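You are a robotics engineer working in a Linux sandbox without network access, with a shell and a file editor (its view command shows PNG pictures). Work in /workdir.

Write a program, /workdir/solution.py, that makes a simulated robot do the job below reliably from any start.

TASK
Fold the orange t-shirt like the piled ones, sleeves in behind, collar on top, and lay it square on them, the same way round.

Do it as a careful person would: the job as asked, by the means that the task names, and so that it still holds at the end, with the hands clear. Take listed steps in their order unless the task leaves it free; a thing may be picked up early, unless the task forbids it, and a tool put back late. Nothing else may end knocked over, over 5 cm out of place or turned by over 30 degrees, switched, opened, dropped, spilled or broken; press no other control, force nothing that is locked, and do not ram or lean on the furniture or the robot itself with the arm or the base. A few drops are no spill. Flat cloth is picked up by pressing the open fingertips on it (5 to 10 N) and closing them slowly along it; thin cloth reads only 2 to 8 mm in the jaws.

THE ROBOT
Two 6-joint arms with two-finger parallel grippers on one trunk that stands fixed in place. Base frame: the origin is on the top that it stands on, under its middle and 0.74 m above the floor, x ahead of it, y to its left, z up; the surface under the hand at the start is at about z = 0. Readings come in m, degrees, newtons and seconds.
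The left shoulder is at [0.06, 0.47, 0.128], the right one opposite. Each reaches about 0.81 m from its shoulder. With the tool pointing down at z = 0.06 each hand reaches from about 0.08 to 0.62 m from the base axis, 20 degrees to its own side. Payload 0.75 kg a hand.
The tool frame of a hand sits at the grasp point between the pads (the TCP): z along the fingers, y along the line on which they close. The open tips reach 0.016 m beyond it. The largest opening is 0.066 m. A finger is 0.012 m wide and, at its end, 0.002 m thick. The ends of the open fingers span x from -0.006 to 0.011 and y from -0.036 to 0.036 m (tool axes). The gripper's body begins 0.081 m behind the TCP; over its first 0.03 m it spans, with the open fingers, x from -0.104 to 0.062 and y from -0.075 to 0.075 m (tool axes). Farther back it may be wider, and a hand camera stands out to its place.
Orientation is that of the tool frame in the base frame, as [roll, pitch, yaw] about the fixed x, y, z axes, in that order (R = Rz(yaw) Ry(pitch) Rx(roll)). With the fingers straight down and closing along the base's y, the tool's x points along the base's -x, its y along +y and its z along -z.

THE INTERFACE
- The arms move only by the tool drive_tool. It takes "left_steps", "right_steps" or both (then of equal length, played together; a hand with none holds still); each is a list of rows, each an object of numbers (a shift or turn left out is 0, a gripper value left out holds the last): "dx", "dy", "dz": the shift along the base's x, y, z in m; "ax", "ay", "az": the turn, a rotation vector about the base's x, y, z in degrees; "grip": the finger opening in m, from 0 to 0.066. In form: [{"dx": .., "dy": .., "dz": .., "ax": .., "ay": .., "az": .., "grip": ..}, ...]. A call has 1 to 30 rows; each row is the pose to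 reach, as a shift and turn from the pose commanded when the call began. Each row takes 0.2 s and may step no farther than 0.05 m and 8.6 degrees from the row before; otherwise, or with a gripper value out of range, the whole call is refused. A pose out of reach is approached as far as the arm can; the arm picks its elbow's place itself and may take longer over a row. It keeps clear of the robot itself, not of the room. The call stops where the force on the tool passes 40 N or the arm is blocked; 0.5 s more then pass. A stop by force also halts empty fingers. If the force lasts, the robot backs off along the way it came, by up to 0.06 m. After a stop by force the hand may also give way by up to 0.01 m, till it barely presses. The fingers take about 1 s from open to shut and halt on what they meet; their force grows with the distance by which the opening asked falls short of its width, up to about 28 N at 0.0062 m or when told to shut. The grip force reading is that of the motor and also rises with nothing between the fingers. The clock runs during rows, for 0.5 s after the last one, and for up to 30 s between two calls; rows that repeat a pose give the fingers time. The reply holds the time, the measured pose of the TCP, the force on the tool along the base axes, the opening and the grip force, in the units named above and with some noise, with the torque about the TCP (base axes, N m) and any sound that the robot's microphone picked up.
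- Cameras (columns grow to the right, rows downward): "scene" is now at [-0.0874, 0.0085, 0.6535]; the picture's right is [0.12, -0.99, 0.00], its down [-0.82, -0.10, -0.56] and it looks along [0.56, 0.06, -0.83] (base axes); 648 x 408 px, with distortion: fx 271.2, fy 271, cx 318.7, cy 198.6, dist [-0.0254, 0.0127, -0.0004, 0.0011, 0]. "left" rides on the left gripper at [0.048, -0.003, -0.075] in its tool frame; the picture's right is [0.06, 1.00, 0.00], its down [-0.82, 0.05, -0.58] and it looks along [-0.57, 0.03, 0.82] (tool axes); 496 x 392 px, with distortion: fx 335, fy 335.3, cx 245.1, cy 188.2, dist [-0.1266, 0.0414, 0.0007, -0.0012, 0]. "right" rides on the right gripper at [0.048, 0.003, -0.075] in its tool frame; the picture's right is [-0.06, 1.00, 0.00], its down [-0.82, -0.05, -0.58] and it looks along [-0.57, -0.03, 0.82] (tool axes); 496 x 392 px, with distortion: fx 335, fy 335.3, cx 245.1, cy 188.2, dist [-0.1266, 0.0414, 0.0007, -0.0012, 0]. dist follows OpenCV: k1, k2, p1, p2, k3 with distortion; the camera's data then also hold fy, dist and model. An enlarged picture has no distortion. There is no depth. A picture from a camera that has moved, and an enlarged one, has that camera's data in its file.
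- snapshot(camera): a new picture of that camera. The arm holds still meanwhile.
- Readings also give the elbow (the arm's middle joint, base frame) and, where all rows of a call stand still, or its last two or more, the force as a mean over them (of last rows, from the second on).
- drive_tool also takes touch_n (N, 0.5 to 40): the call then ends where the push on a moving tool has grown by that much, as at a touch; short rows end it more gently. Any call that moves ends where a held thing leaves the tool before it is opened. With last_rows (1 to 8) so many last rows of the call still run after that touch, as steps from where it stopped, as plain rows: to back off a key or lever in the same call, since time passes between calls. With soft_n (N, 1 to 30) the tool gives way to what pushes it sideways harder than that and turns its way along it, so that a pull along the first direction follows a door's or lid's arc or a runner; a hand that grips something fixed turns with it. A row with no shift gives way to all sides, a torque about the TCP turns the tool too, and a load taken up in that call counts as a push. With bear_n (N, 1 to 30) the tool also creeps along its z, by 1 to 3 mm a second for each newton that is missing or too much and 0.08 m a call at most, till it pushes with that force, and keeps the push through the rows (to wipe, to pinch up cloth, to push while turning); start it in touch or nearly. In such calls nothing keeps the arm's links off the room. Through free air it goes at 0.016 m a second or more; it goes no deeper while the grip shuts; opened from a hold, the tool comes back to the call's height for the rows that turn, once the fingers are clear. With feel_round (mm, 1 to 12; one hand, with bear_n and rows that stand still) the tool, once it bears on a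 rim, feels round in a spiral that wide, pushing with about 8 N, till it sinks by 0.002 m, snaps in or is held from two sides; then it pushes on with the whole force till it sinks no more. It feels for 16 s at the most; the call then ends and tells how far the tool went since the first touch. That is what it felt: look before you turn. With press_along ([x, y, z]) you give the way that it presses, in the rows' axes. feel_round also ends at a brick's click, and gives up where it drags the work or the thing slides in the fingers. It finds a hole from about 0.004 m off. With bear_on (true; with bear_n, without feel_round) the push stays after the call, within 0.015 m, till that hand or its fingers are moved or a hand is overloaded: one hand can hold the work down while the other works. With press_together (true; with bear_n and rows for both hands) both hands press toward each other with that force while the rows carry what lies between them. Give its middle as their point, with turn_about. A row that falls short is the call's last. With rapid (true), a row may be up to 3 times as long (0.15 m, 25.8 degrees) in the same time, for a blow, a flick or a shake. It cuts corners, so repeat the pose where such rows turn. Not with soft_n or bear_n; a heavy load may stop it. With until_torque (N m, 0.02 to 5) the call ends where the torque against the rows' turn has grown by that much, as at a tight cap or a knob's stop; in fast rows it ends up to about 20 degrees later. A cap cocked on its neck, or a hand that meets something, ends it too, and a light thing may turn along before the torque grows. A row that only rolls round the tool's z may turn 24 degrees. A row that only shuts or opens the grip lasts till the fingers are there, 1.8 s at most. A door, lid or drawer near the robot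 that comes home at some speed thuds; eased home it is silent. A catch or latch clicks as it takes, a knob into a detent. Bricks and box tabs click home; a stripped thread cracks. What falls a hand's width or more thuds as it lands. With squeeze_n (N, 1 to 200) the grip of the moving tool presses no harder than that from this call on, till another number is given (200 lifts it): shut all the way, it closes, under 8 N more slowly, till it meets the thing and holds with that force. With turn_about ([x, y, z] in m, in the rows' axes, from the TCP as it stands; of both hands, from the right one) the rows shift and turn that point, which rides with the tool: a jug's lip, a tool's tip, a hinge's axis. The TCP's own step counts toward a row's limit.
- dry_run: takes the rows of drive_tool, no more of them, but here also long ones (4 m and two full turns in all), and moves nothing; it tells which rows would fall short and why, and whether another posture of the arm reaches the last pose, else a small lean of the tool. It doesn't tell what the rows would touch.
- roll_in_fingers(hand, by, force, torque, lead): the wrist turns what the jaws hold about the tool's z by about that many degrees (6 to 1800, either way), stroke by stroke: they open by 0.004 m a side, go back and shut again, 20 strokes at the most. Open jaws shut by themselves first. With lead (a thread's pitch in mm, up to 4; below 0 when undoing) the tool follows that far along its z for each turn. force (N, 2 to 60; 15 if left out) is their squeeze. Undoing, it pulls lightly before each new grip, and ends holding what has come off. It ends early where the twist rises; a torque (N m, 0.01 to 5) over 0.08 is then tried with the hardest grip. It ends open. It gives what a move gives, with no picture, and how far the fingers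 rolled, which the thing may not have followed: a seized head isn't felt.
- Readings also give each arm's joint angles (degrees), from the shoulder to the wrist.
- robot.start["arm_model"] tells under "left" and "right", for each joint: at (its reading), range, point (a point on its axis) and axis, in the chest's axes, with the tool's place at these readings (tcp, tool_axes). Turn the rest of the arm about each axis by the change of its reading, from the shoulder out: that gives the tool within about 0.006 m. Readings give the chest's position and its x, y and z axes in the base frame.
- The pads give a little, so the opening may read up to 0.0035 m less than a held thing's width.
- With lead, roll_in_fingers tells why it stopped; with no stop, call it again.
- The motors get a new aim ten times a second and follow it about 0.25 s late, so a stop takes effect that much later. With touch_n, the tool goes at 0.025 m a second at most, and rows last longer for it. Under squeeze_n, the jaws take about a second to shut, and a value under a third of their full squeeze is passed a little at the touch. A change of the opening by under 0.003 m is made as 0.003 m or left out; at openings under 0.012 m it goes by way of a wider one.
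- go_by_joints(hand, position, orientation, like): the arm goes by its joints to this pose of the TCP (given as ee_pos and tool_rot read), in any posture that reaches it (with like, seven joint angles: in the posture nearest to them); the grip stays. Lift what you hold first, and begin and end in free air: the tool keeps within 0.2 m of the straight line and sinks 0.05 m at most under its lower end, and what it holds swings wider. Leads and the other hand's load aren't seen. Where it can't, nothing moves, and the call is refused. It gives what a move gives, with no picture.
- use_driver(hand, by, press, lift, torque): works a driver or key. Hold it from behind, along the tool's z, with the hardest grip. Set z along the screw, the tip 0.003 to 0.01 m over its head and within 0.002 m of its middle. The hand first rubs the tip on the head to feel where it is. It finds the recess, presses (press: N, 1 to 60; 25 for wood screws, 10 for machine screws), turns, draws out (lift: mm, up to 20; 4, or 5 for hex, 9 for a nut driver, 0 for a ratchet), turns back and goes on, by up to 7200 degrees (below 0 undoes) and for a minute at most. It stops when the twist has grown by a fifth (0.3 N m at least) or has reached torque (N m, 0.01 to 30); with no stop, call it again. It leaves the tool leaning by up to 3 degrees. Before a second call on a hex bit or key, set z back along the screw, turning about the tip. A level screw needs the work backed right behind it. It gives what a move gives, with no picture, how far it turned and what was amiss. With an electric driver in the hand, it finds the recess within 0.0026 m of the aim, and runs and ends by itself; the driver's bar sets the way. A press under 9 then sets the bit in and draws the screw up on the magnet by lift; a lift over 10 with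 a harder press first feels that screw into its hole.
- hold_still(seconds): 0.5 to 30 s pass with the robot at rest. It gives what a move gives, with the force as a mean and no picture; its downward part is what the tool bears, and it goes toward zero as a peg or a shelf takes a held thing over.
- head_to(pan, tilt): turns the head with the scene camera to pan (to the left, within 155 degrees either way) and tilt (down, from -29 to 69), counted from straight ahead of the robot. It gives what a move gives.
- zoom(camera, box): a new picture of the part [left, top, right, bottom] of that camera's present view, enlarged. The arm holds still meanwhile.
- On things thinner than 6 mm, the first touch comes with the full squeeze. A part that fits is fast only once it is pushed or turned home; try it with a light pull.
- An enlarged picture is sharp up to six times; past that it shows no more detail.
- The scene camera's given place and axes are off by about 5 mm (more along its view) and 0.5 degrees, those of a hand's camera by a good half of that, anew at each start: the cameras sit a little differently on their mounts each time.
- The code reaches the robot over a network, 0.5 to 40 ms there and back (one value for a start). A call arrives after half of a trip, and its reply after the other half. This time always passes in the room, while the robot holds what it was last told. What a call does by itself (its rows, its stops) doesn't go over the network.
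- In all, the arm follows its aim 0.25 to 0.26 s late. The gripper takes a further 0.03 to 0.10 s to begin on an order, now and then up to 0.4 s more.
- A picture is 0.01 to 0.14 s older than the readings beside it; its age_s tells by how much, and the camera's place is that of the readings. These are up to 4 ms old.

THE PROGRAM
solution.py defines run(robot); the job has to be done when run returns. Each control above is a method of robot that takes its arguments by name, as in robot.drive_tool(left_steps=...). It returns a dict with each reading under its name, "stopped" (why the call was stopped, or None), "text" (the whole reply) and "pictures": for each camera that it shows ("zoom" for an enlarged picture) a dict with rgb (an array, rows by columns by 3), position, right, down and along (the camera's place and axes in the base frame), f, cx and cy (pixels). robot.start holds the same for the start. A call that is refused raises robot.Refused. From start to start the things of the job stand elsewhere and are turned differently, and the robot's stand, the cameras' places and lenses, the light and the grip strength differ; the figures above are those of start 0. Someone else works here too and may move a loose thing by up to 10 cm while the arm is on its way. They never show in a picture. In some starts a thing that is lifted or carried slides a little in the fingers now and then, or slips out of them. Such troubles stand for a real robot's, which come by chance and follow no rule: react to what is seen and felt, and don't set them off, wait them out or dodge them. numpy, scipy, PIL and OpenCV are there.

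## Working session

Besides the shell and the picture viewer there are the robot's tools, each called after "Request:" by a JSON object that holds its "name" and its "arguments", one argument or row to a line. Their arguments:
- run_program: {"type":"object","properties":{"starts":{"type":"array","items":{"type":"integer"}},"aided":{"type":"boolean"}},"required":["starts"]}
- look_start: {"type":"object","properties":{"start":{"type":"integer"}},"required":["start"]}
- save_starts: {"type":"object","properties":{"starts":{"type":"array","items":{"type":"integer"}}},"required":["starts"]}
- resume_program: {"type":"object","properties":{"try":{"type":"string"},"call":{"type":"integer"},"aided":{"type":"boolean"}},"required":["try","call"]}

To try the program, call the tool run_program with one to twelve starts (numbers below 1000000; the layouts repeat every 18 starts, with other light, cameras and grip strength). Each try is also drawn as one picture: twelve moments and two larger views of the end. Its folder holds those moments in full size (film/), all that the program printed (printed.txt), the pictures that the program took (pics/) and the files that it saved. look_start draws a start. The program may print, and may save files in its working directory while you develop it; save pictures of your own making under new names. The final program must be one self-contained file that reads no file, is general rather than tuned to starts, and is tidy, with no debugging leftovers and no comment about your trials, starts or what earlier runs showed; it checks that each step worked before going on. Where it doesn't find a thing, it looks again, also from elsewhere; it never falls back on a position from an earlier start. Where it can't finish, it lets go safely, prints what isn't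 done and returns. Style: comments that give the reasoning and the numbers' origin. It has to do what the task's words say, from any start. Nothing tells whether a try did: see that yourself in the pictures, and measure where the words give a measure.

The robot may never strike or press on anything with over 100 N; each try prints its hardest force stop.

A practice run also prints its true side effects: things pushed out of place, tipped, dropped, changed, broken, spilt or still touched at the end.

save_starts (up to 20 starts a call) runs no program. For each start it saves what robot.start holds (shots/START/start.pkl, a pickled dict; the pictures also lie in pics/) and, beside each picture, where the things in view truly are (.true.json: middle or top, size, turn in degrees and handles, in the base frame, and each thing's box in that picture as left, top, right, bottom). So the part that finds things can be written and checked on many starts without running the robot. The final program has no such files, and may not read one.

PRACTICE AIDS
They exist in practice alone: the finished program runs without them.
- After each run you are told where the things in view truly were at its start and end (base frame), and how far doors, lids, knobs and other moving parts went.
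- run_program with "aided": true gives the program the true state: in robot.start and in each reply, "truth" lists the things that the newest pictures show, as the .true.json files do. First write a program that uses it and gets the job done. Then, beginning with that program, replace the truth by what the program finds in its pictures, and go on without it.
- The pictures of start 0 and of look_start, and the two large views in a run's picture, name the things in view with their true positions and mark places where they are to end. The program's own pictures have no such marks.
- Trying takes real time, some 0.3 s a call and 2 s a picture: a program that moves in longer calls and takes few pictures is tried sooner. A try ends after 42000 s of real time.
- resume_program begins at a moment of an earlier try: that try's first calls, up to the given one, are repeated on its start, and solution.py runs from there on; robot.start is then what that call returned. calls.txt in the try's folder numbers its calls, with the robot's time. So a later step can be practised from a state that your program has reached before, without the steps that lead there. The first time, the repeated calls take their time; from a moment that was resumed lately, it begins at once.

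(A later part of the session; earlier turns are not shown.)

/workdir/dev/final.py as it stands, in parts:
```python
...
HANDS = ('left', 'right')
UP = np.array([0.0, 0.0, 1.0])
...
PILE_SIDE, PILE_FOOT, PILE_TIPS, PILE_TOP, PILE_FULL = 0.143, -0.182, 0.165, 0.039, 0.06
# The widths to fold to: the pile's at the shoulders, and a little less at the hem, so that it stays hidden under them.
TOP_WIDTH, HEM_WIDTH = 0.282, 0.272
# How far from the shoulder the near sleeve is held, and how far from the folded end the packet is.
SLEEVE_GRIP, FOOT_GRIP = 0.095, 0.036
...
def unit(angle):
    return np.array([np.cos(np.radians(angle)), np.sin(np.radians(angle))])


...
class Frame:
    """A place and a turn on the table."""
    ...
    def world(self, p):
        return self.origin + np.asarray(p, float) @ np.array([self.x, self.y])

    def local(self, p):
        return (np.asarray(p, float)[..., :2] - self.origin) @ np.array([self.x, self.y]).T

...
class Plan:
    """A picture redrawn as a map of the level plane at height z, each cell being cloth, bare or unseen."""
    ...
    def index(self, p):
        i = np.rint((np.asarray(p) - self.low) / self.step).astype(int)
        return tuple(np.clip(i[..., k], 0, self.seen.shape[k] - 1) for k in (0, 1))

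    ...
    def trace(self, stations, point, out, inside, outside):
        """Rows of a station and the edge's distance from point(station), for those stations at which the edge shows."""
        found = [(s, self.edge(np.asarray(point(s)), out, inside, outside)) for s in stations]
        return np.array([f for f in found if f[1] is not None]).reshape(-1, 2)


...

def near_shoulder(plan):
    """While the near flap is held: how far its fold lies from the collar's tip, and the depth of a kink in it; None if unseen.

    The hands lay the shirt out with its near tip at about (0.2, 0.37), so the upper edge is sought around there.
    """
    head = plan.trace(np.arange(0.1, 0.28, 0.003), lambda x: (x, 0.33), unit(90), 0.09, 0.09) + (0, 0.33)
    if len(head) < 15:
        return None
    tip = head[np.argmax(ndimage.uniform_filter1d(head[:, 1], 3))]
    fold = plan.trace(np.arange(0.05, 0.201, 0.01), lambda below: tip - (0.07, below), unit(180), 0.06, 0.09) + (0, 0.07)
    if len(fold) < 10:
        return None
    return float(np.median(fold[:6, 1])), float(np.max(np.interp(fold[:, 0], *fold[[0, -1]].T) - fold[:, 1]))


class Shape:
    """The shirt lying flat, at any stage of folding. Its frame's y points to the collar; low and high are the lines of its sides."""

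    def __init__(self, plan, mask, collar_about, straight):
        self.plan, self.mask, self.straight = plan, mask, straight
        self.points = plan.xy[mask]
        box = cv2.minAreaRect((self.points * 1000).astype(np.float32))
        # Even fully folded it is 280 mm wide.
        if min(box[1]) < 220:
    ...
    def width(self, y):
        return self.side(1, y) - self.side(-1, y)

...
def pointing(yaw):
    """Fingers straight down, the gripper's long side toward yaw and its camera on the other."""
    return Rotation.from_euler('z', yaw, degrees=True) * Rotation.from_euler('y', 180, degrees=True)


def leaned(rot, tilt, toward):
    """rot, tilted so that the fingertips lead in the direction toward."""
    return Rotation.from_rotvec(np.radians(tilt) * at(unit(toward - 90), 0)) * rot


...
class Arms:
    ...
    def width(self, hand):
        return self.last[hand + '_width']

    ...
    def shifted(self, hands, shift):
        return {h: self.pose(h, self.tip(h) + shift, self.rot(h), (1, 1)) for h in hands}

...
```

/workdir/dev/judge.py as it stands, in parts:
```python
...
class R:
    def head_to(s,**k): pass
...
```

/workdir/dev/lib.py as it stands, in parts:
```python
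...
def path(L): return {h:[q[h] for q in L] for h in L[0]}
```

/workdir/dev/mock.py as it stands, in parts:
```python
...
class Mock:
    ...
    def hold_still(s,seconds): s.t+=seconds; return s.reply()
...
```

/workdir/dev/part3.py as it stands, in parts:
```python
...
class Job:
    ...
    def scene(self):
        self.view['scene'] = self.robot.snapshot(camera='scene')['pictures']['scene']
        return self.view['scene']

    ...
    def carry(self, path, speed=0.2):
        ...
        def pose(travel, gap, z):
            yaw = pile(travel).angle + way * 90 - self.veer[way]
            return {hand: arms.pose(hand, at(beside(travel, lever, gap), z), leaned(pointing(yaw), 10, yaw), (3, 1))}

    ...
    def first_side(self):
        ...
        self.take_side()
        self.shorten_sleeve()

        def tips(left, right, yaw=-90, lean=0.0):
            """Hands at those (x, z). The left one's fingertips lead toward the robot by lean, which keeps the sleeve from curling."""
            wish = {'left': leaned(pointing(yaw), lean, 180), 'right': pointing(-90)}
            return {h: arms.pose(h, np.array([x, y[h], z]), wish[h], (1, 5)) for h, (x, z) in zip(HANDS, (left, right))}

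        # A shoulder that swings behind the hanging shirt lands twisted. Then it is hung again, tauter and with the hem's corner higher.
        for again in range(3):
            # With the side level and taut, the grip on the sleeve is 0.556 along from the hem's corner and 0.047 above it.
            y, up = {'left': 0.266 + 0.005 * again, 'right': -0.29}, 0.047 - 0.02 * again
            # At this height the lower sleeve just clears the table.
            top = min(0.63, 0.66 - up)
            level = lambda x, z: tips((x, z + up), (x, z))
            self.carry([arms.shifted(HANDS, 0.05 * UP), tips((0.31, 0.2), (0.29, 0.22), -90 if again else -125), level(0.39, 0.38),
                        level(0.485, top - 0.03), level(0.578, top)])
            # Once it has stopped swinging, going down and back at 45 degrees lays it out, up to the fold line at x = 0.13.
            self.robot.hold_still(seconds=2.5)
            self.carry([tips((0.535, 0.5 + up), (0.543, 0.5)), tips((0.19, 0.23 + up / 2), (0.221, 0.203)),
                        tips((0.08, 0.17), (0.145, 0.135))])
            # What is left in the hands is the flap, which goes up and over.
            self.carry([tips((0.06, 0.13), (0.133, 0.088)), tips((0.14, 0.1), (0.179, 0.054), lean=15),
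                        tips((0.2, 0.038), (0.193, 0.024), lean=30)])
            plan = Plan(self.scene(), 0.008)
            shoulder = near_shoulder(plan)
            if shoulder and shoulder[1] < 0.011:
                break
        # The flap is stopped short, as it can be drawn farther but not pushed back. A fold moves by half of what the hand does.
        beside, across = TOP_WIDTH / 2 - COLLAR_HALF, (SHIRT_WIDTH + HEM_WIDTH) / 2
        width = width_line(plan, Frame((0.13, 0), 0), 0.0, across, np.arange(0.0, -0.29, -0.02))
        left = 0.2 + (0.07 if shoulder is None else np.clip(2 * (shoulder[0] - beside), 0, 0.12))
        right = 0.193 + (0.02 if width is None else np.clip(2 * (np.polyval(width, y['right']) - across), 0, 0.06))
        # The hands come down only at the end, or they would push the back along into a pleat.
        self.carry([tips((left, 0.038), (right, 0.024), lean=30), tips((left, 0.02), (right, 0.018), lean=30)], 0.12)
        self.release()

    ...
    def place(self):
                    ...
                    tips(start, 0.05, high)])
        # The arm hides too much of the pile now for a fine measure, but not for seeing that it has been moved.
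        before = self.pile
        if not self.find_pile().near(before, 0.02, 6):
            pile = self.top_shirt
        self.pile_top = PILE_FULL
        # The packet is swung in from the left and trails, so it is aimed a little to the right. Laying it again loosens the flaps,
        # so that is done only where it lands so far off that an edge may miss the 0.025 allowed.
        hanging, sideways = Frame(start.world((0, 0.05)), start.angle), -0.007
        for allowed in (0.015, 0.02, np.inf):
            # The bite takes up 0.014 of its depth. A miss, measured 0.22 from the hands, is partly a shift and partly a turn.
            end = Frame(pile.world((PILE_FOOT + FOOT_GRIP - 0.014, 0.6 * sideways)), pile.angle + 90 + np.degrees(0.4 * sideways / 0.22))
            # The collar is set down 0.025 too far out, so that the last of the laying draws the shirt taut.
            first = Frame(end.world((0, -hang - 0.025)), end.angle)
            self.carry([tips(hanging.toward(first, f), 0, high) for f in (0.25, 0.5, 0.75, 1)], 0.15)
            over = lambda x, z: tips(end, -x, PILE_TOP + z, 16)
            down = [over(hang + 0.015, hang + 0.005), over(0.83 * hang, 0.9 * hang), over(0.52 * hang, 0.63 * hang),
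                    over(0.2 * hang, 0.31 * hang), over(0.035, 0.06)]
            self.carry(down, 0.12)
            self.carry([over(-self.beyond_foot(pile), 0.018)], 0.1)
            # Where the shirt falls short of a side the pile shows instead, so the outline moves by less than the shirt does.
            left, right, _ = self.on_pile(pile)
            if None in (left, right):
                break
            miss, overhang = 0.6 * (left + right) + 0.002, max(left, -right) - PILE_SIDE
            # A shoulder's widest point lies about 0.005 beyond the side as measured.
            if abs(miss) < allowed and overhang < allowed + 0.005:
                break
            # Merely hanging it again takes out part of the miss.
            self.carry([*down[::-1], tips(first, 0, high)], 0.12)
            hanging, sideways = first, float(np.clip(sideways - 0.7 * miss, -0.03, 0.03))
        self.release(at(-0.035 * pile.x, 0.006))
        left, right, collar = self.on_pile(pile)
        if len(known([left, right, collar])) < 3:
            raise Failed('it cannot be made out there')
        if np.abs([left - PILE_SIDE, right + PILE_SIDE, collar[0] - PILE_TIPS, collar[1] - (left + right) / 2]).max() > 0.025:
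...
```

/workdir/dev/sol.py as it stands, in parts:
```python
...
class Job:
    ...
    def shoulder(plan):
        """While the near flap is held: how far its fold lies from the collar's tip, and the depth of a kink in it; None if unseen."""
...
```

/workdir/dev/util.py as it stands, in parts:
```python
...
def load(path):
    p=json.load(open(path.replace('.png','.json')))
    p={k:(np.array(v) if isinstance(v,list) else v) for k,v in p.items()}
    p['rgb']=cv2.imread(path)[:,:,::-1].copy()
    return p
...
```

View /workdir/view/t.png

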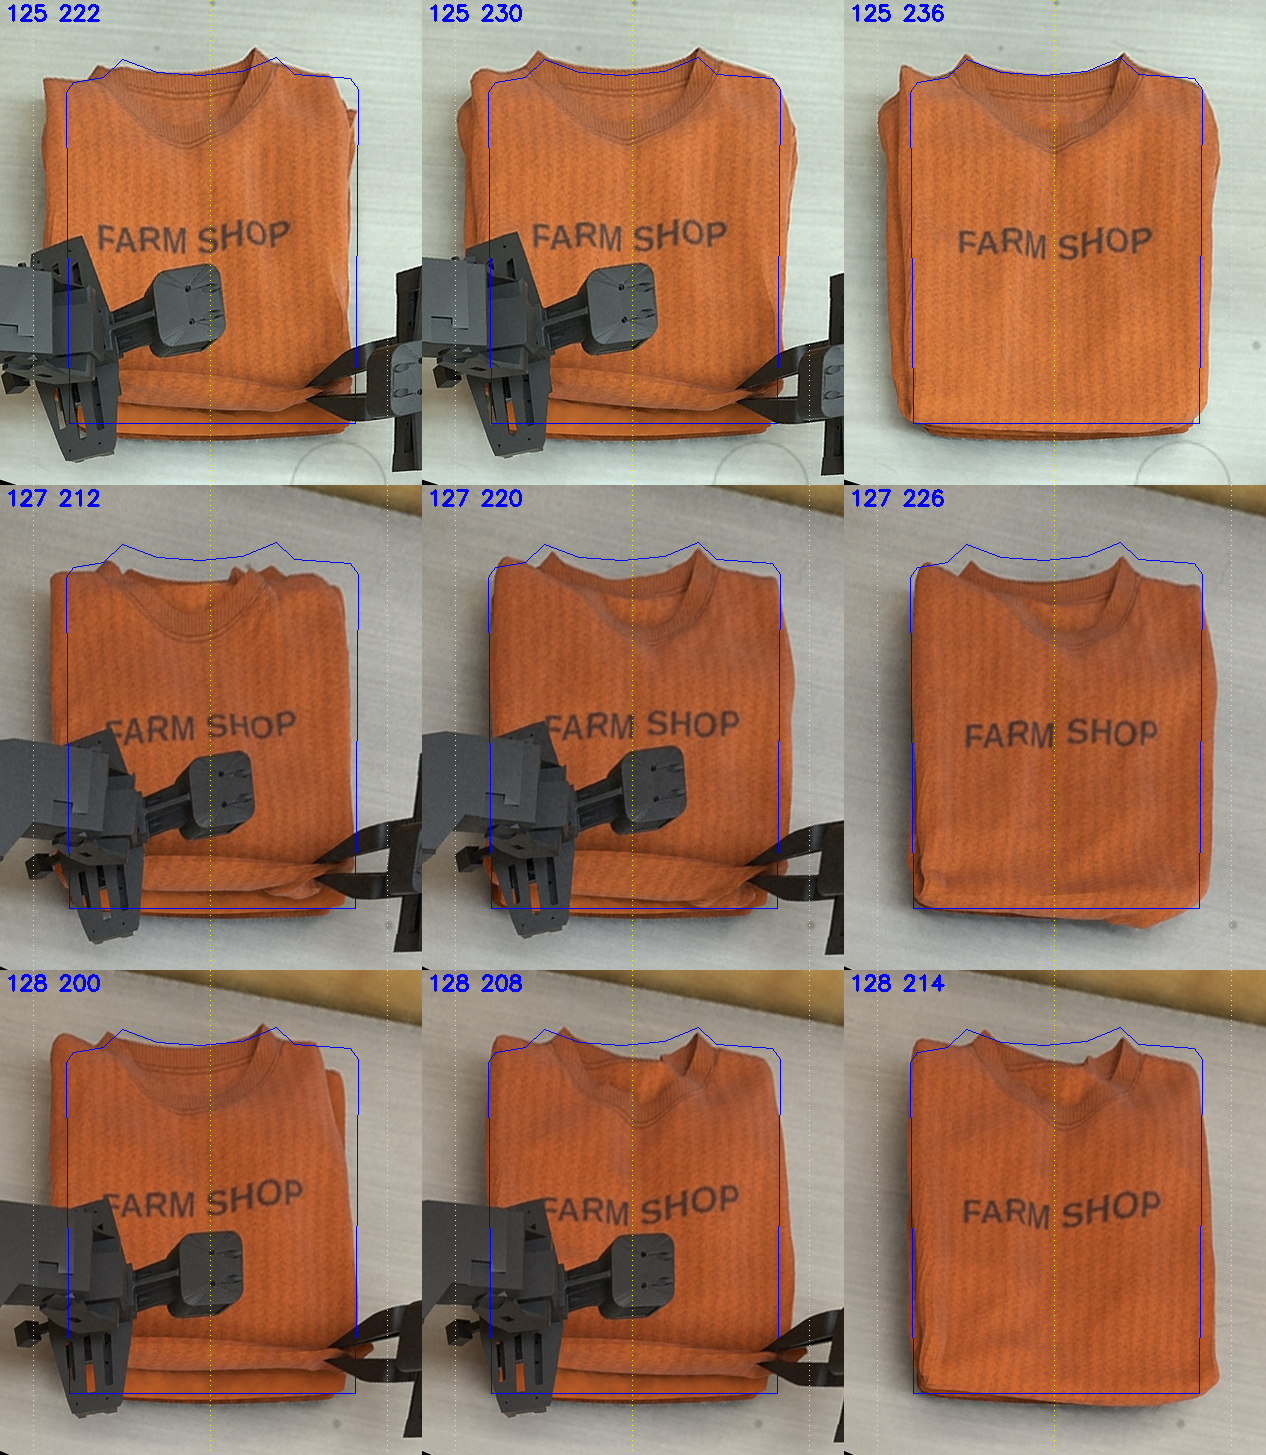

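```bash
cd /workdir && python - <<'EOF'
import glob,json,sys,numpy as np
sys.path.insert(0,'dev'); import final as sol
for n in range(18):
    T={}
    for f in glob.glob(f'shots/{n}/pics/*.true.json'):
        d=json.load(open(f)); d=d if isinstance(d,list) else d.get('things',d)
        for t in d:
            if 'folded' in t['name']: T[round(t['centre'][2],2)]=t
    if len(T)==2:
        a,b=[T[k] for k in sorted(T)]; f=sol.Frame(b['centre'],b['yaw']+90); print(n,f.local(a['centre']).round(3),a['yaw']-b['yaw'],a.get('size'),b.get('size'))
    else: print(n,len(T))
print(T)
EOF
cat dev/piles.py | head -30; cat dev/home.py
```

```text
0 0
1 0
2 0
3 [0.016 0.001] -3.0 [0.286, 0.372, 0.02] [0.286, 0.372, 0.02]
4 0
5 [ 0.017 -0.002] -2.0 [0.286, 0.372, 0.02] [0.286, 0.372, 0.02]
6 0
7 0
8 [0.016 0.001] -2.0 [0.286, 0.372, 0.02] [0.286, 0.372, 0.02]
9 0
10 0
11 0
12 0
13 0
14 0
15 0
16 0
17 0
{}
import sys,pickle,json; sys.path.insert(0,'/workdir/dev')
from util import *
from lib import marks
ims=[]
for n in range(18):
    s=pickle.load(open(f'shots/{n}/start.pkl','rb')); p=s['pictures']['scene']
    t=json.load(open(f'shots/{n}/pics/000_scene.true.json')); t=t if isinstance(t,list) else t['things']
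    m,a,T=marks([x for x in t if x['name']=='work t-shirt'][0])
    f=[x for x in t if x['name']!='work t-shirt']
    print(n,m['SR'][:2].round(2),round(a-19),[{k:v for k,v in x.items() if k not in('box',)} for x in f])
    im=top(p,0.039,(0.05,0.8),(-1.0,-0.15),0.0025)
    ims.append(im)
cv2.imwrite('view/s.png',np.vstack([np.hstack(ims[i:i+6]) for i in range(0,18,6)]))
import sys,glob,re,ast,numpy as np
for no in sys.argv[1:]:
  for r in sorted(glob.glob(f'/workdir/runs/{no}_*'),key=lambda r:int(re.findall(r'start(\d+)',r)[0])):
    L=[l for l in open(r+'/log.txt') if l.startswith('pile')]
    g=lambda l:(np.array([float(x) for x in re.findall(r'-?\d+\.\d*',l)[:3]]),ast.literal_eval(l[l.rindex(') [')+2:]))
    (f0,t0),(f1,t1)=g(L[0]),g(L[-1])
    print(re.findall(r'start(.*)',r)[0],'fit err start',np.round((f0[:2]-t0[0][0])*1000),'end',np.round((f1[:2]-t1[0][0])*1000) if t1 else '','seen',np.round((f1-f0)[:2]*1000),'true',[(np.round(np.subtract(b[0],a[0])*1000).tolist(),round(np.linalg.norm(np.subtract(b[0],a[0]))*1000),b[1]-a[1]) for a,b in zip(t0,t1)])
```

```bash
cd /workdir && grep -l KINK runs/01[6-9]*/log.txt runs/020*/log.txt | while read f; do echo $f; grep -E "KINK|  kink|^Shape" $f | head -4 | cut -c1-150; done; grep -h "^  more \[" runs/020*/log.txt | cut -c1-80; grep -h "^  more {" runs/020*/log.txt | cut -c1-80; python - <<'EOF'
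import cv2,glob,numpy as np
ims=[]
for n in (124,129):
    fs=[f for f in sorted(glob.glob(f'runs/022_start{n}/pics/*left.png')) if 10<int(f.split('/')[-1][:3])<62]
    row=[]
    for f in fs[:6]:
        im=cv2.resize(cv2.imread(f),(330,261)); cv2.putText(im,f'{n} {f[-12:-9]}',(5,20),0,0.6,(255,0,0),2); row.append(im)
    while len(row)<6: row.append(np.zeros_like(row[0]))
    ims.append(np.hstack(row))
cv2.imwrite('view/a.png',np.vstack(ims))
EOF
ls runs/022_start124/film
```

```text
  more [0.09199999999999992, 0.0007119047619038588] [0.02607143 0.39391667]
  more [0.10599999999999993, 0.046248896631823286] [0.08796167 0.42463333]
  more [0.02999999999999986, 0.0] [0.08324176 0.40163626]
  more [0.12, 0.04277575373344554] [0.07262257 0.41844842]
  more [0.04199999999999987, 0.004352380952380996] [0.01571429 0.39273333]
  more [0.033999999999999864, 0.04165476190476157] [0.03892857 0.40811667]
  more [0.08599999999999991, 0.0007261904761902693] [0.03535714 0.39661667]
  more [0.10399999999999993, 0.05237728937728857] [0.02208791 0.40859414]
  more [0.0719999999999999, 0.021455066993771754] [0.03062842 0.40560978]
  more [0.03999999999999987, 0.06] [0.00160714 0.41555833]
  more [0.047999999999999876, 0.009654761904761666] [0.03892857 0.40211667]
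  more [0.021999999999999853, 0.06] [-0.02        0.40697143]
  more {'left': 0.02034746461026482, 'right': 0.007028070175438383} [0.00223942 
  more {'left': 0.07428578700534194, 'right': 0.034226418988647866} [0.06497936 
  more {'left': 0.03295823489347094, 'right': 0.030759683522531445} [-0.00053664
  more {'left': 0.03872262998185272, 'right': 0.0469162022703814} [0.02890953 0.
  more {'left': 0.029050901102406712, 'right': 0.018338309894404103} [0.00514304
  more {'left': 0.03692651003559977, 'right': 0.06452684146472501} [0.00427224 0
  more {'left': 0.05129044435422547, 'right': 0.05481183695329336} [-0.01356725 
  more {'left': 0.07507253863339758, 'right': 0.059993455419719184} [0.02653595 
  more {'left': 0.05093520090221004, 'right': 0.01882352941176435} [0.01851135 0
  more {'left': 0.04711331042565037, 'right': 0.06611828220838009} [0.01340557 0
  more {'left': 0.030237876503201866, 'right': 0.030884210526315736} [0.00070175
  more {'left': 0.028929711199885855, 'right': 0.0441879084967316} [0.02709408 0
00_0s.png
01_9s.png
02_19s.png
03_30s.png
04_47s.png
05_70s.png
06_80s.png
07_89s.png
08_105s.png
09_119s.png
10_124s.png
11_141s.png
```

View /workdir/view/a.png

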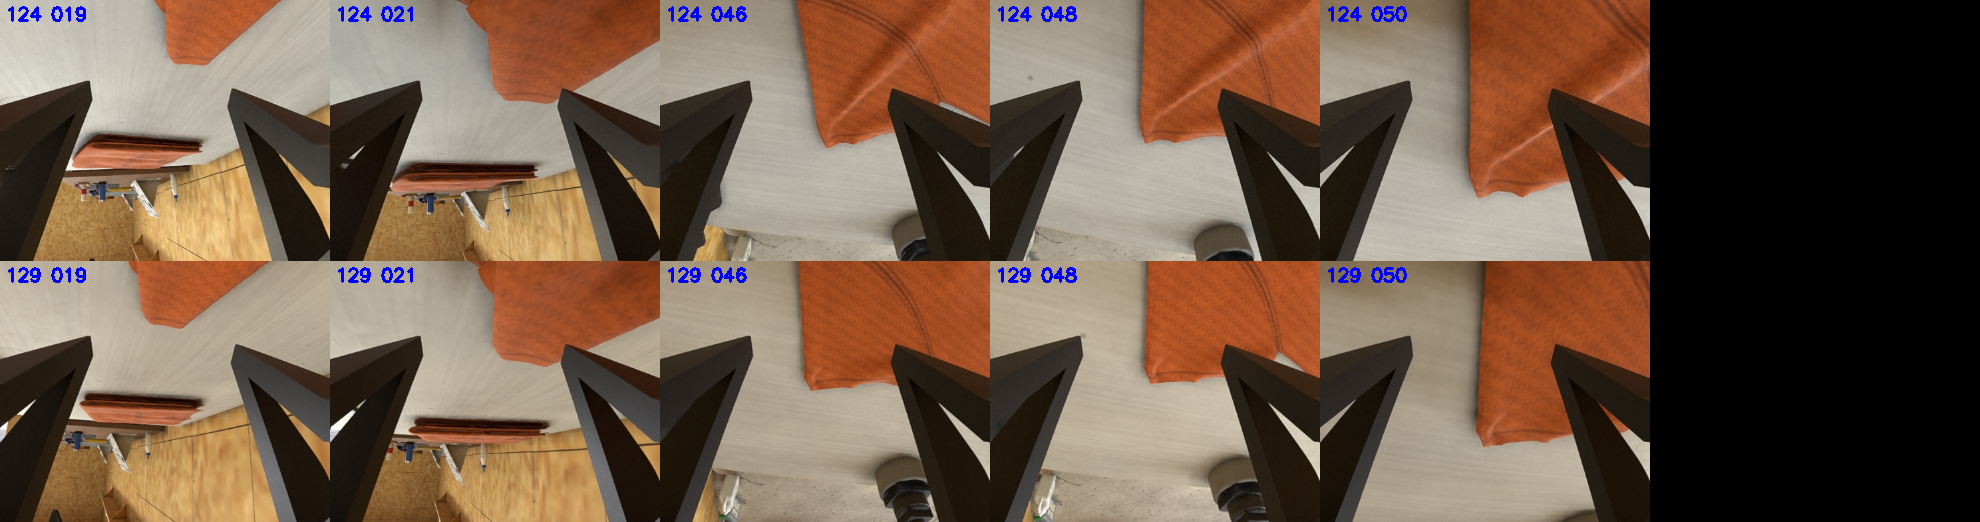

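View /workdir/runs/022_start124/film.png

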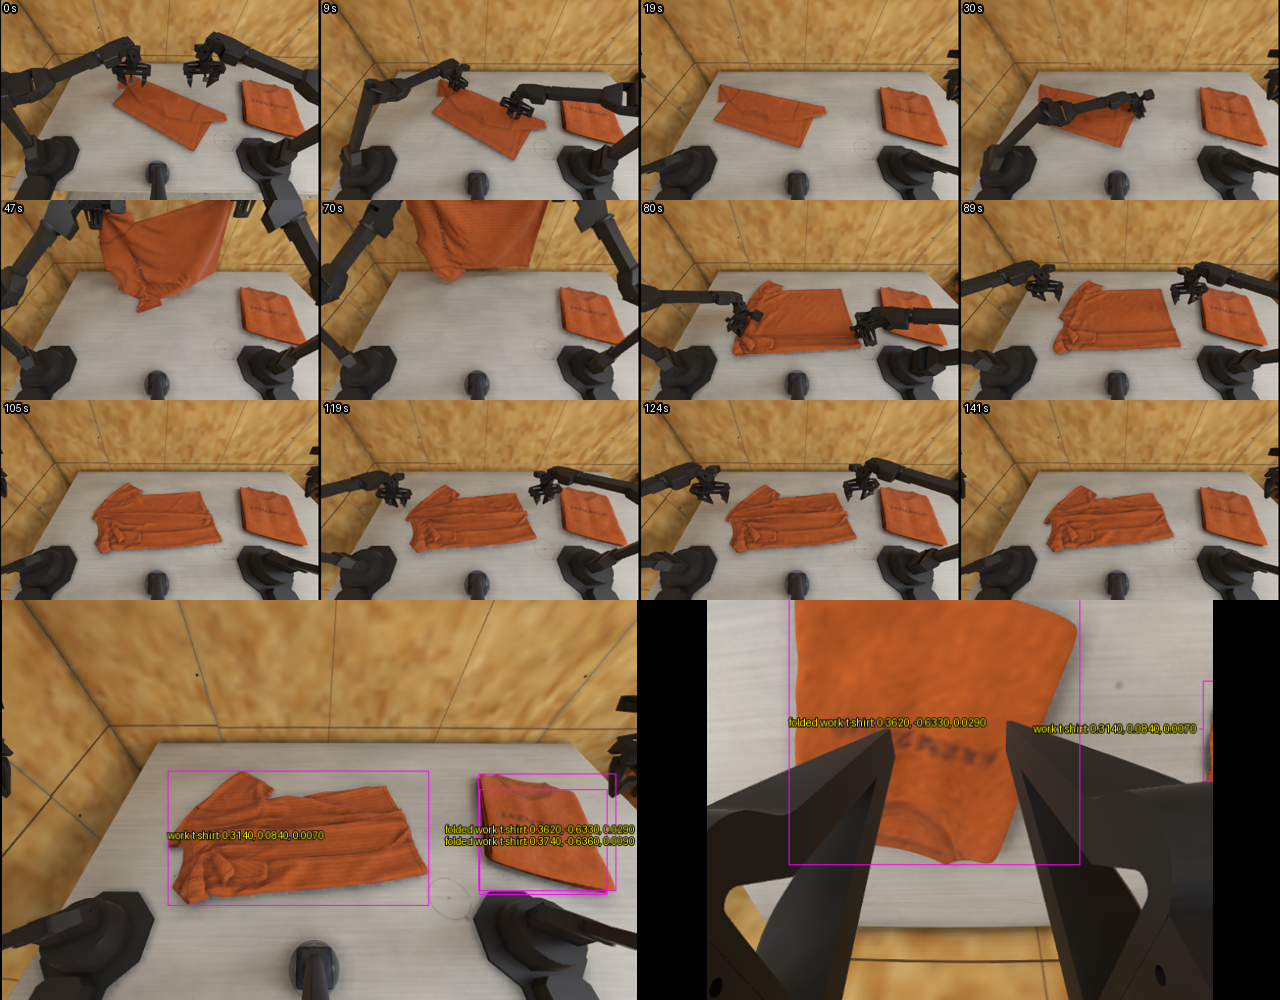

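```bash
cd /workdir && sed -n 48,62p runs/022_start124/calls.txt; python - <<'EOF'
p='dev/part1.py'; s=open(p).read()
def rep(a,b):
    global s
    assert s.count(a)==1,a
    s=s.replace(a,b)
a=s[s.index('def near_shoulder(plan):'):s.index('class Shape:')]
rep(a,'''def near_shoulder(plan):
    """While the near flap is held: how far its fold lies from the collar's tip (None if unseen), and whether the shoulder lies flat.

    The hands lay the shirt out with its near tip at about (0.2, 0.375), so the upper edge is sought around there.
    """
    head = plan.trace(np.arange(0.1, 0.28, 0.003), lambda x: (x, 0.33), unit(90), 0.09, 0.09) + (0, 0.33)
    if len(head) < 15:
        return None, False
    tip = head[np.argmax(ndimage.uniform_filter1d(head[:, 1], 3))]
    fold = plan.trace(np.arange(0.05, 0.201, 0.01), lambda below: tip - (0.07, below), unit(180), 0.06, 0.09) + (0, 0.07)
    if len(fold) < 10:
        return None, False
    # A twist shows as a kink in the fold, and a pleat as a tip that falls 0.03 or more short.
    kink = np.max(np.interp(fold[:, 0], *fold[[0, -1]].T) - fold[:, 1])
    return float(np.median(fold[:6, 1])), kink < 0.011 and tip[1] > 0.345


''')
rep("TOP_WIDTH, HEM_WIDTH = 0.282, 0.272","TOP_WIDTH, HEM_WIDTH = 0.282, 0.264")
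rep("and a little less at the hem, so that it stays hidden under them.","and less at the hem, which has to stay hidden under them.")
open(p,'w').write(s)
p='dev/part3.py'; s=open(p).read()
rep("""            shoulder = near_shoulder(plan)
            if shoulder and shoulder[1] < 0.011:
                break
""","""            shoulder, flat = near_shoulder(plan)
            if flat:
                break
""")
rep("np.clip(2 * (shoulder[0] - beside), 0, 0.12)","np.clip(2 * (shoulder - beside), 0, 0.12)")
rep("np.clip(2 * (np.polyval(width, y['right']) - across), 0, 0.06))","np.clip(2 * (np.polyval(width, y['right']) - across), 0, 0.07))")
rep("lands twisted. Then","lands badly. Then")
rep("""        hanging, sideways = Frame(start.world((0, 0.05)), start.angle), -0.007
        for allowed in (0.015, 0.02, np.inf):
            # The bite takes up 0.014 of its depth. A miss, measured 0.22 from the hands, is partly a shift and partly a turn.
            end = Frame(pile.world((PILE_FOOT + FOOT_GRIP - 0.014, 0.6 * sideways)), pile.angle + 90 + np.degrees(0.4 * sideways / 0.22))
""","""        hanging, sideways = Frame(start.world((0, 0.05)), start.angle), -0.01
        for allowed in (0.021, 0.025, np.inf):
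            # The bite takes up 0.009 of its depth. A miss, measured 0.22 from the hands, is partly a shift and partly a turn.
            end = Frame(pile.world((PILE_FOOT + FOOT_GRIP - 0.009, 0.4 * sideways)), pile.angle + 90 + np.degrees(0.6 * sideways / 0.22))
""")
rep("""            # A shoulder's widest point lies about 0.005 beyond the side as measured.
            if abs(miss) < allowed and overhang < allowed + 0.005:
""","""            if max(abs(miss), overhang) < allowed:
""")
open(p,'w').write(s)
EOF
cat dev/part1.py dev/part2.py dev/part3.py > dev/final.py
cat > dev/res_a.py <<'EOF'
import sys,pickle; sys.path.insert(0,'/workdir/dev')
import final as sol, numpy as np
from final import *
class Proxy:
    def __init__(s,r):
        s._r=r; s.Refused=r.Refused; s.start=pickle.load(open('/workdir/shots/16/start.pkl','rb'))
    def __getattr__(s,n): return getattr(s._r,n)
def run(robot):
    job=Job(Proxy(robot)); arms=job.arms; arms.last=robot.hold_still(seconds=0.5)
    print(arms.width('left'),arms.width('right'),arms.tip('left'),arms.tip('right'))
    def tips(left, right, yaw=-90, lean=0.0):
        wish = {'left': leaned(pointing(yaw), lean, 180), 'right': pointing(-90)}
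        return {h: arms.pose(h, np.array([x, y[h], z]), wish[h], (1, 5)) for h, (x, z) in zip(HANDS, (left, right))}
    for taut,up in VARIANTS:
        y={'left': 0.266 + taut, 'right': -0.29}
        top = min(0.63, 0.66 - up)
        level = lambda x, z: tips((x, z + up), (x, z))
        job.carry([arms.shifted(HANDS, 0.05 * UP), tips((0.31, 0.2), (0.29, 0.22), -90), level(0.39, 0.38), level(0.485, top - 0.03), level(0.578, top)])
        robot.head_to(pan=0,tilt=25); job.scene(); robot.head_to(pan=0,tilt=50)
        job.carry([tips((0.535, 0.5 + up), (0.543, 0.5)), tips((0.19, 0.23 + up / 2), (0.221, 0.203)), tips((0.08, 0.17), (0.145, 0.135))])
        job.carry([tips((0.06, 0.13), (0.133, 0.088)), tips((0.14, 0.1), (0.179, 0.054), lean=15), tips((0.2, 0.038), (0.193, 0.024), lean=30)])
        print(taut,up,near_shoulder(Plan(job.scene(),0.008)),arms.width('left'),arms.width('right'))
VARIANTS=[(0.005,0.027),(0.01,0.007)]
EOF
cp dev/res_a.py solution.py
```

```text
48 61.5 s drive_tool
49 62.6 s drive_tool
50 64.0 s drive_tool
51 69.7 s drive_tool
52 72.7 s hold_still
53 77.5 s drive_tool
54 79.7 s drive_tool
55 79.7 s snapshot
56 81.0 s drive_tool
57 82.1 s drive_tool
58 83.1 s drive_tool
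59 86.2 s drive_tool
60 87.3 s head_to
61 87.3 s snapshot
62 89.4 s drive_tool
```

```bash
cd /workdir && cat dev/res_a.py | tail -60 && wc -l dev/part*.py && ls runs | tail -15
```

```text
import sys,pickle; sys.path.insert(0,'/workdir/dev')
import final as sol, numpy as np
from final import *
class Proxy:
    def __init__(s,r):
        s._r=r; s.Refused=r.Refused; s.start=pickle.load(open('/workdir/shots/16/start.pkl','rb'))
    def __getattr__(s,n): return getattr(s._r,n)
def run(robot):
    job=Job(Proxy(robot)); arms=job.arms; arms.last=robot.hold_still(seconds=0.5)
    print(arms.width('left'),arms.width('right'),arms.tip('left'),arms.tip('right'))
    def tips(left, right, yaw=-90, lean=0.0):
        wish = {'left': leaned(pointing(yaw), lean, 180), 'right': pointing(-90)}
        return {h: arms.pose(h, np.array([x, y[h], z]), wish[h], (1, 5)) for h, (x, z) in zip(HANDS, (left, right))}
    for taut,up in VARIANTS:
        y={'left': 0.266 + taut, 'right': -0.29}
        top = min(0.63, 0.66 - up)
        level = lambda x, z: tips((x, z + up), (x, z))
        job.carry([arms.shifted(HANDS, 0.05 * UP), tips((0.31, 0.2), (0.29, 0.22), -90), level(0.39, 0.38), level(0.485, top - 0.03), level(0.578, top)])
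        robot.head_to(pan=0,tilt=25); job.scene(); robot.head_to(pan=0,tilt=50)
        job.carry([tips((0.535, 0.5 + up), (0.543, 0.5)), tips((0.19, 0.23 + up / 2), (0.221, 0.203)), tips((0.08, 0.17), (0.145, 0.135))])
        job.carry([tips((0.06, 0.13), (0.133, 0.088)), tips((0.14, 0.1), (0.179, 0.054), lean=15), tips((0.2, 0.038), (0.193, 0.024), lean=30)])
        print(taut,up,near_shoulder(Plan(job.scene(),0.008)),arms.width('left'),arms.width('right'))
VARIANTS=[(0.005,0.027),(0.01,0.007)]
  325 dev/part1.py
  163 dev/part2.py
  699 dev/part3.py
 1187 total
021_start121
021_start122
021_start123
022_start124
022_start125
022_start126
022_start127
022_start128
022_start129
022_start130
022_start131
022_start132
022_start133
022_start134
022_start135
```

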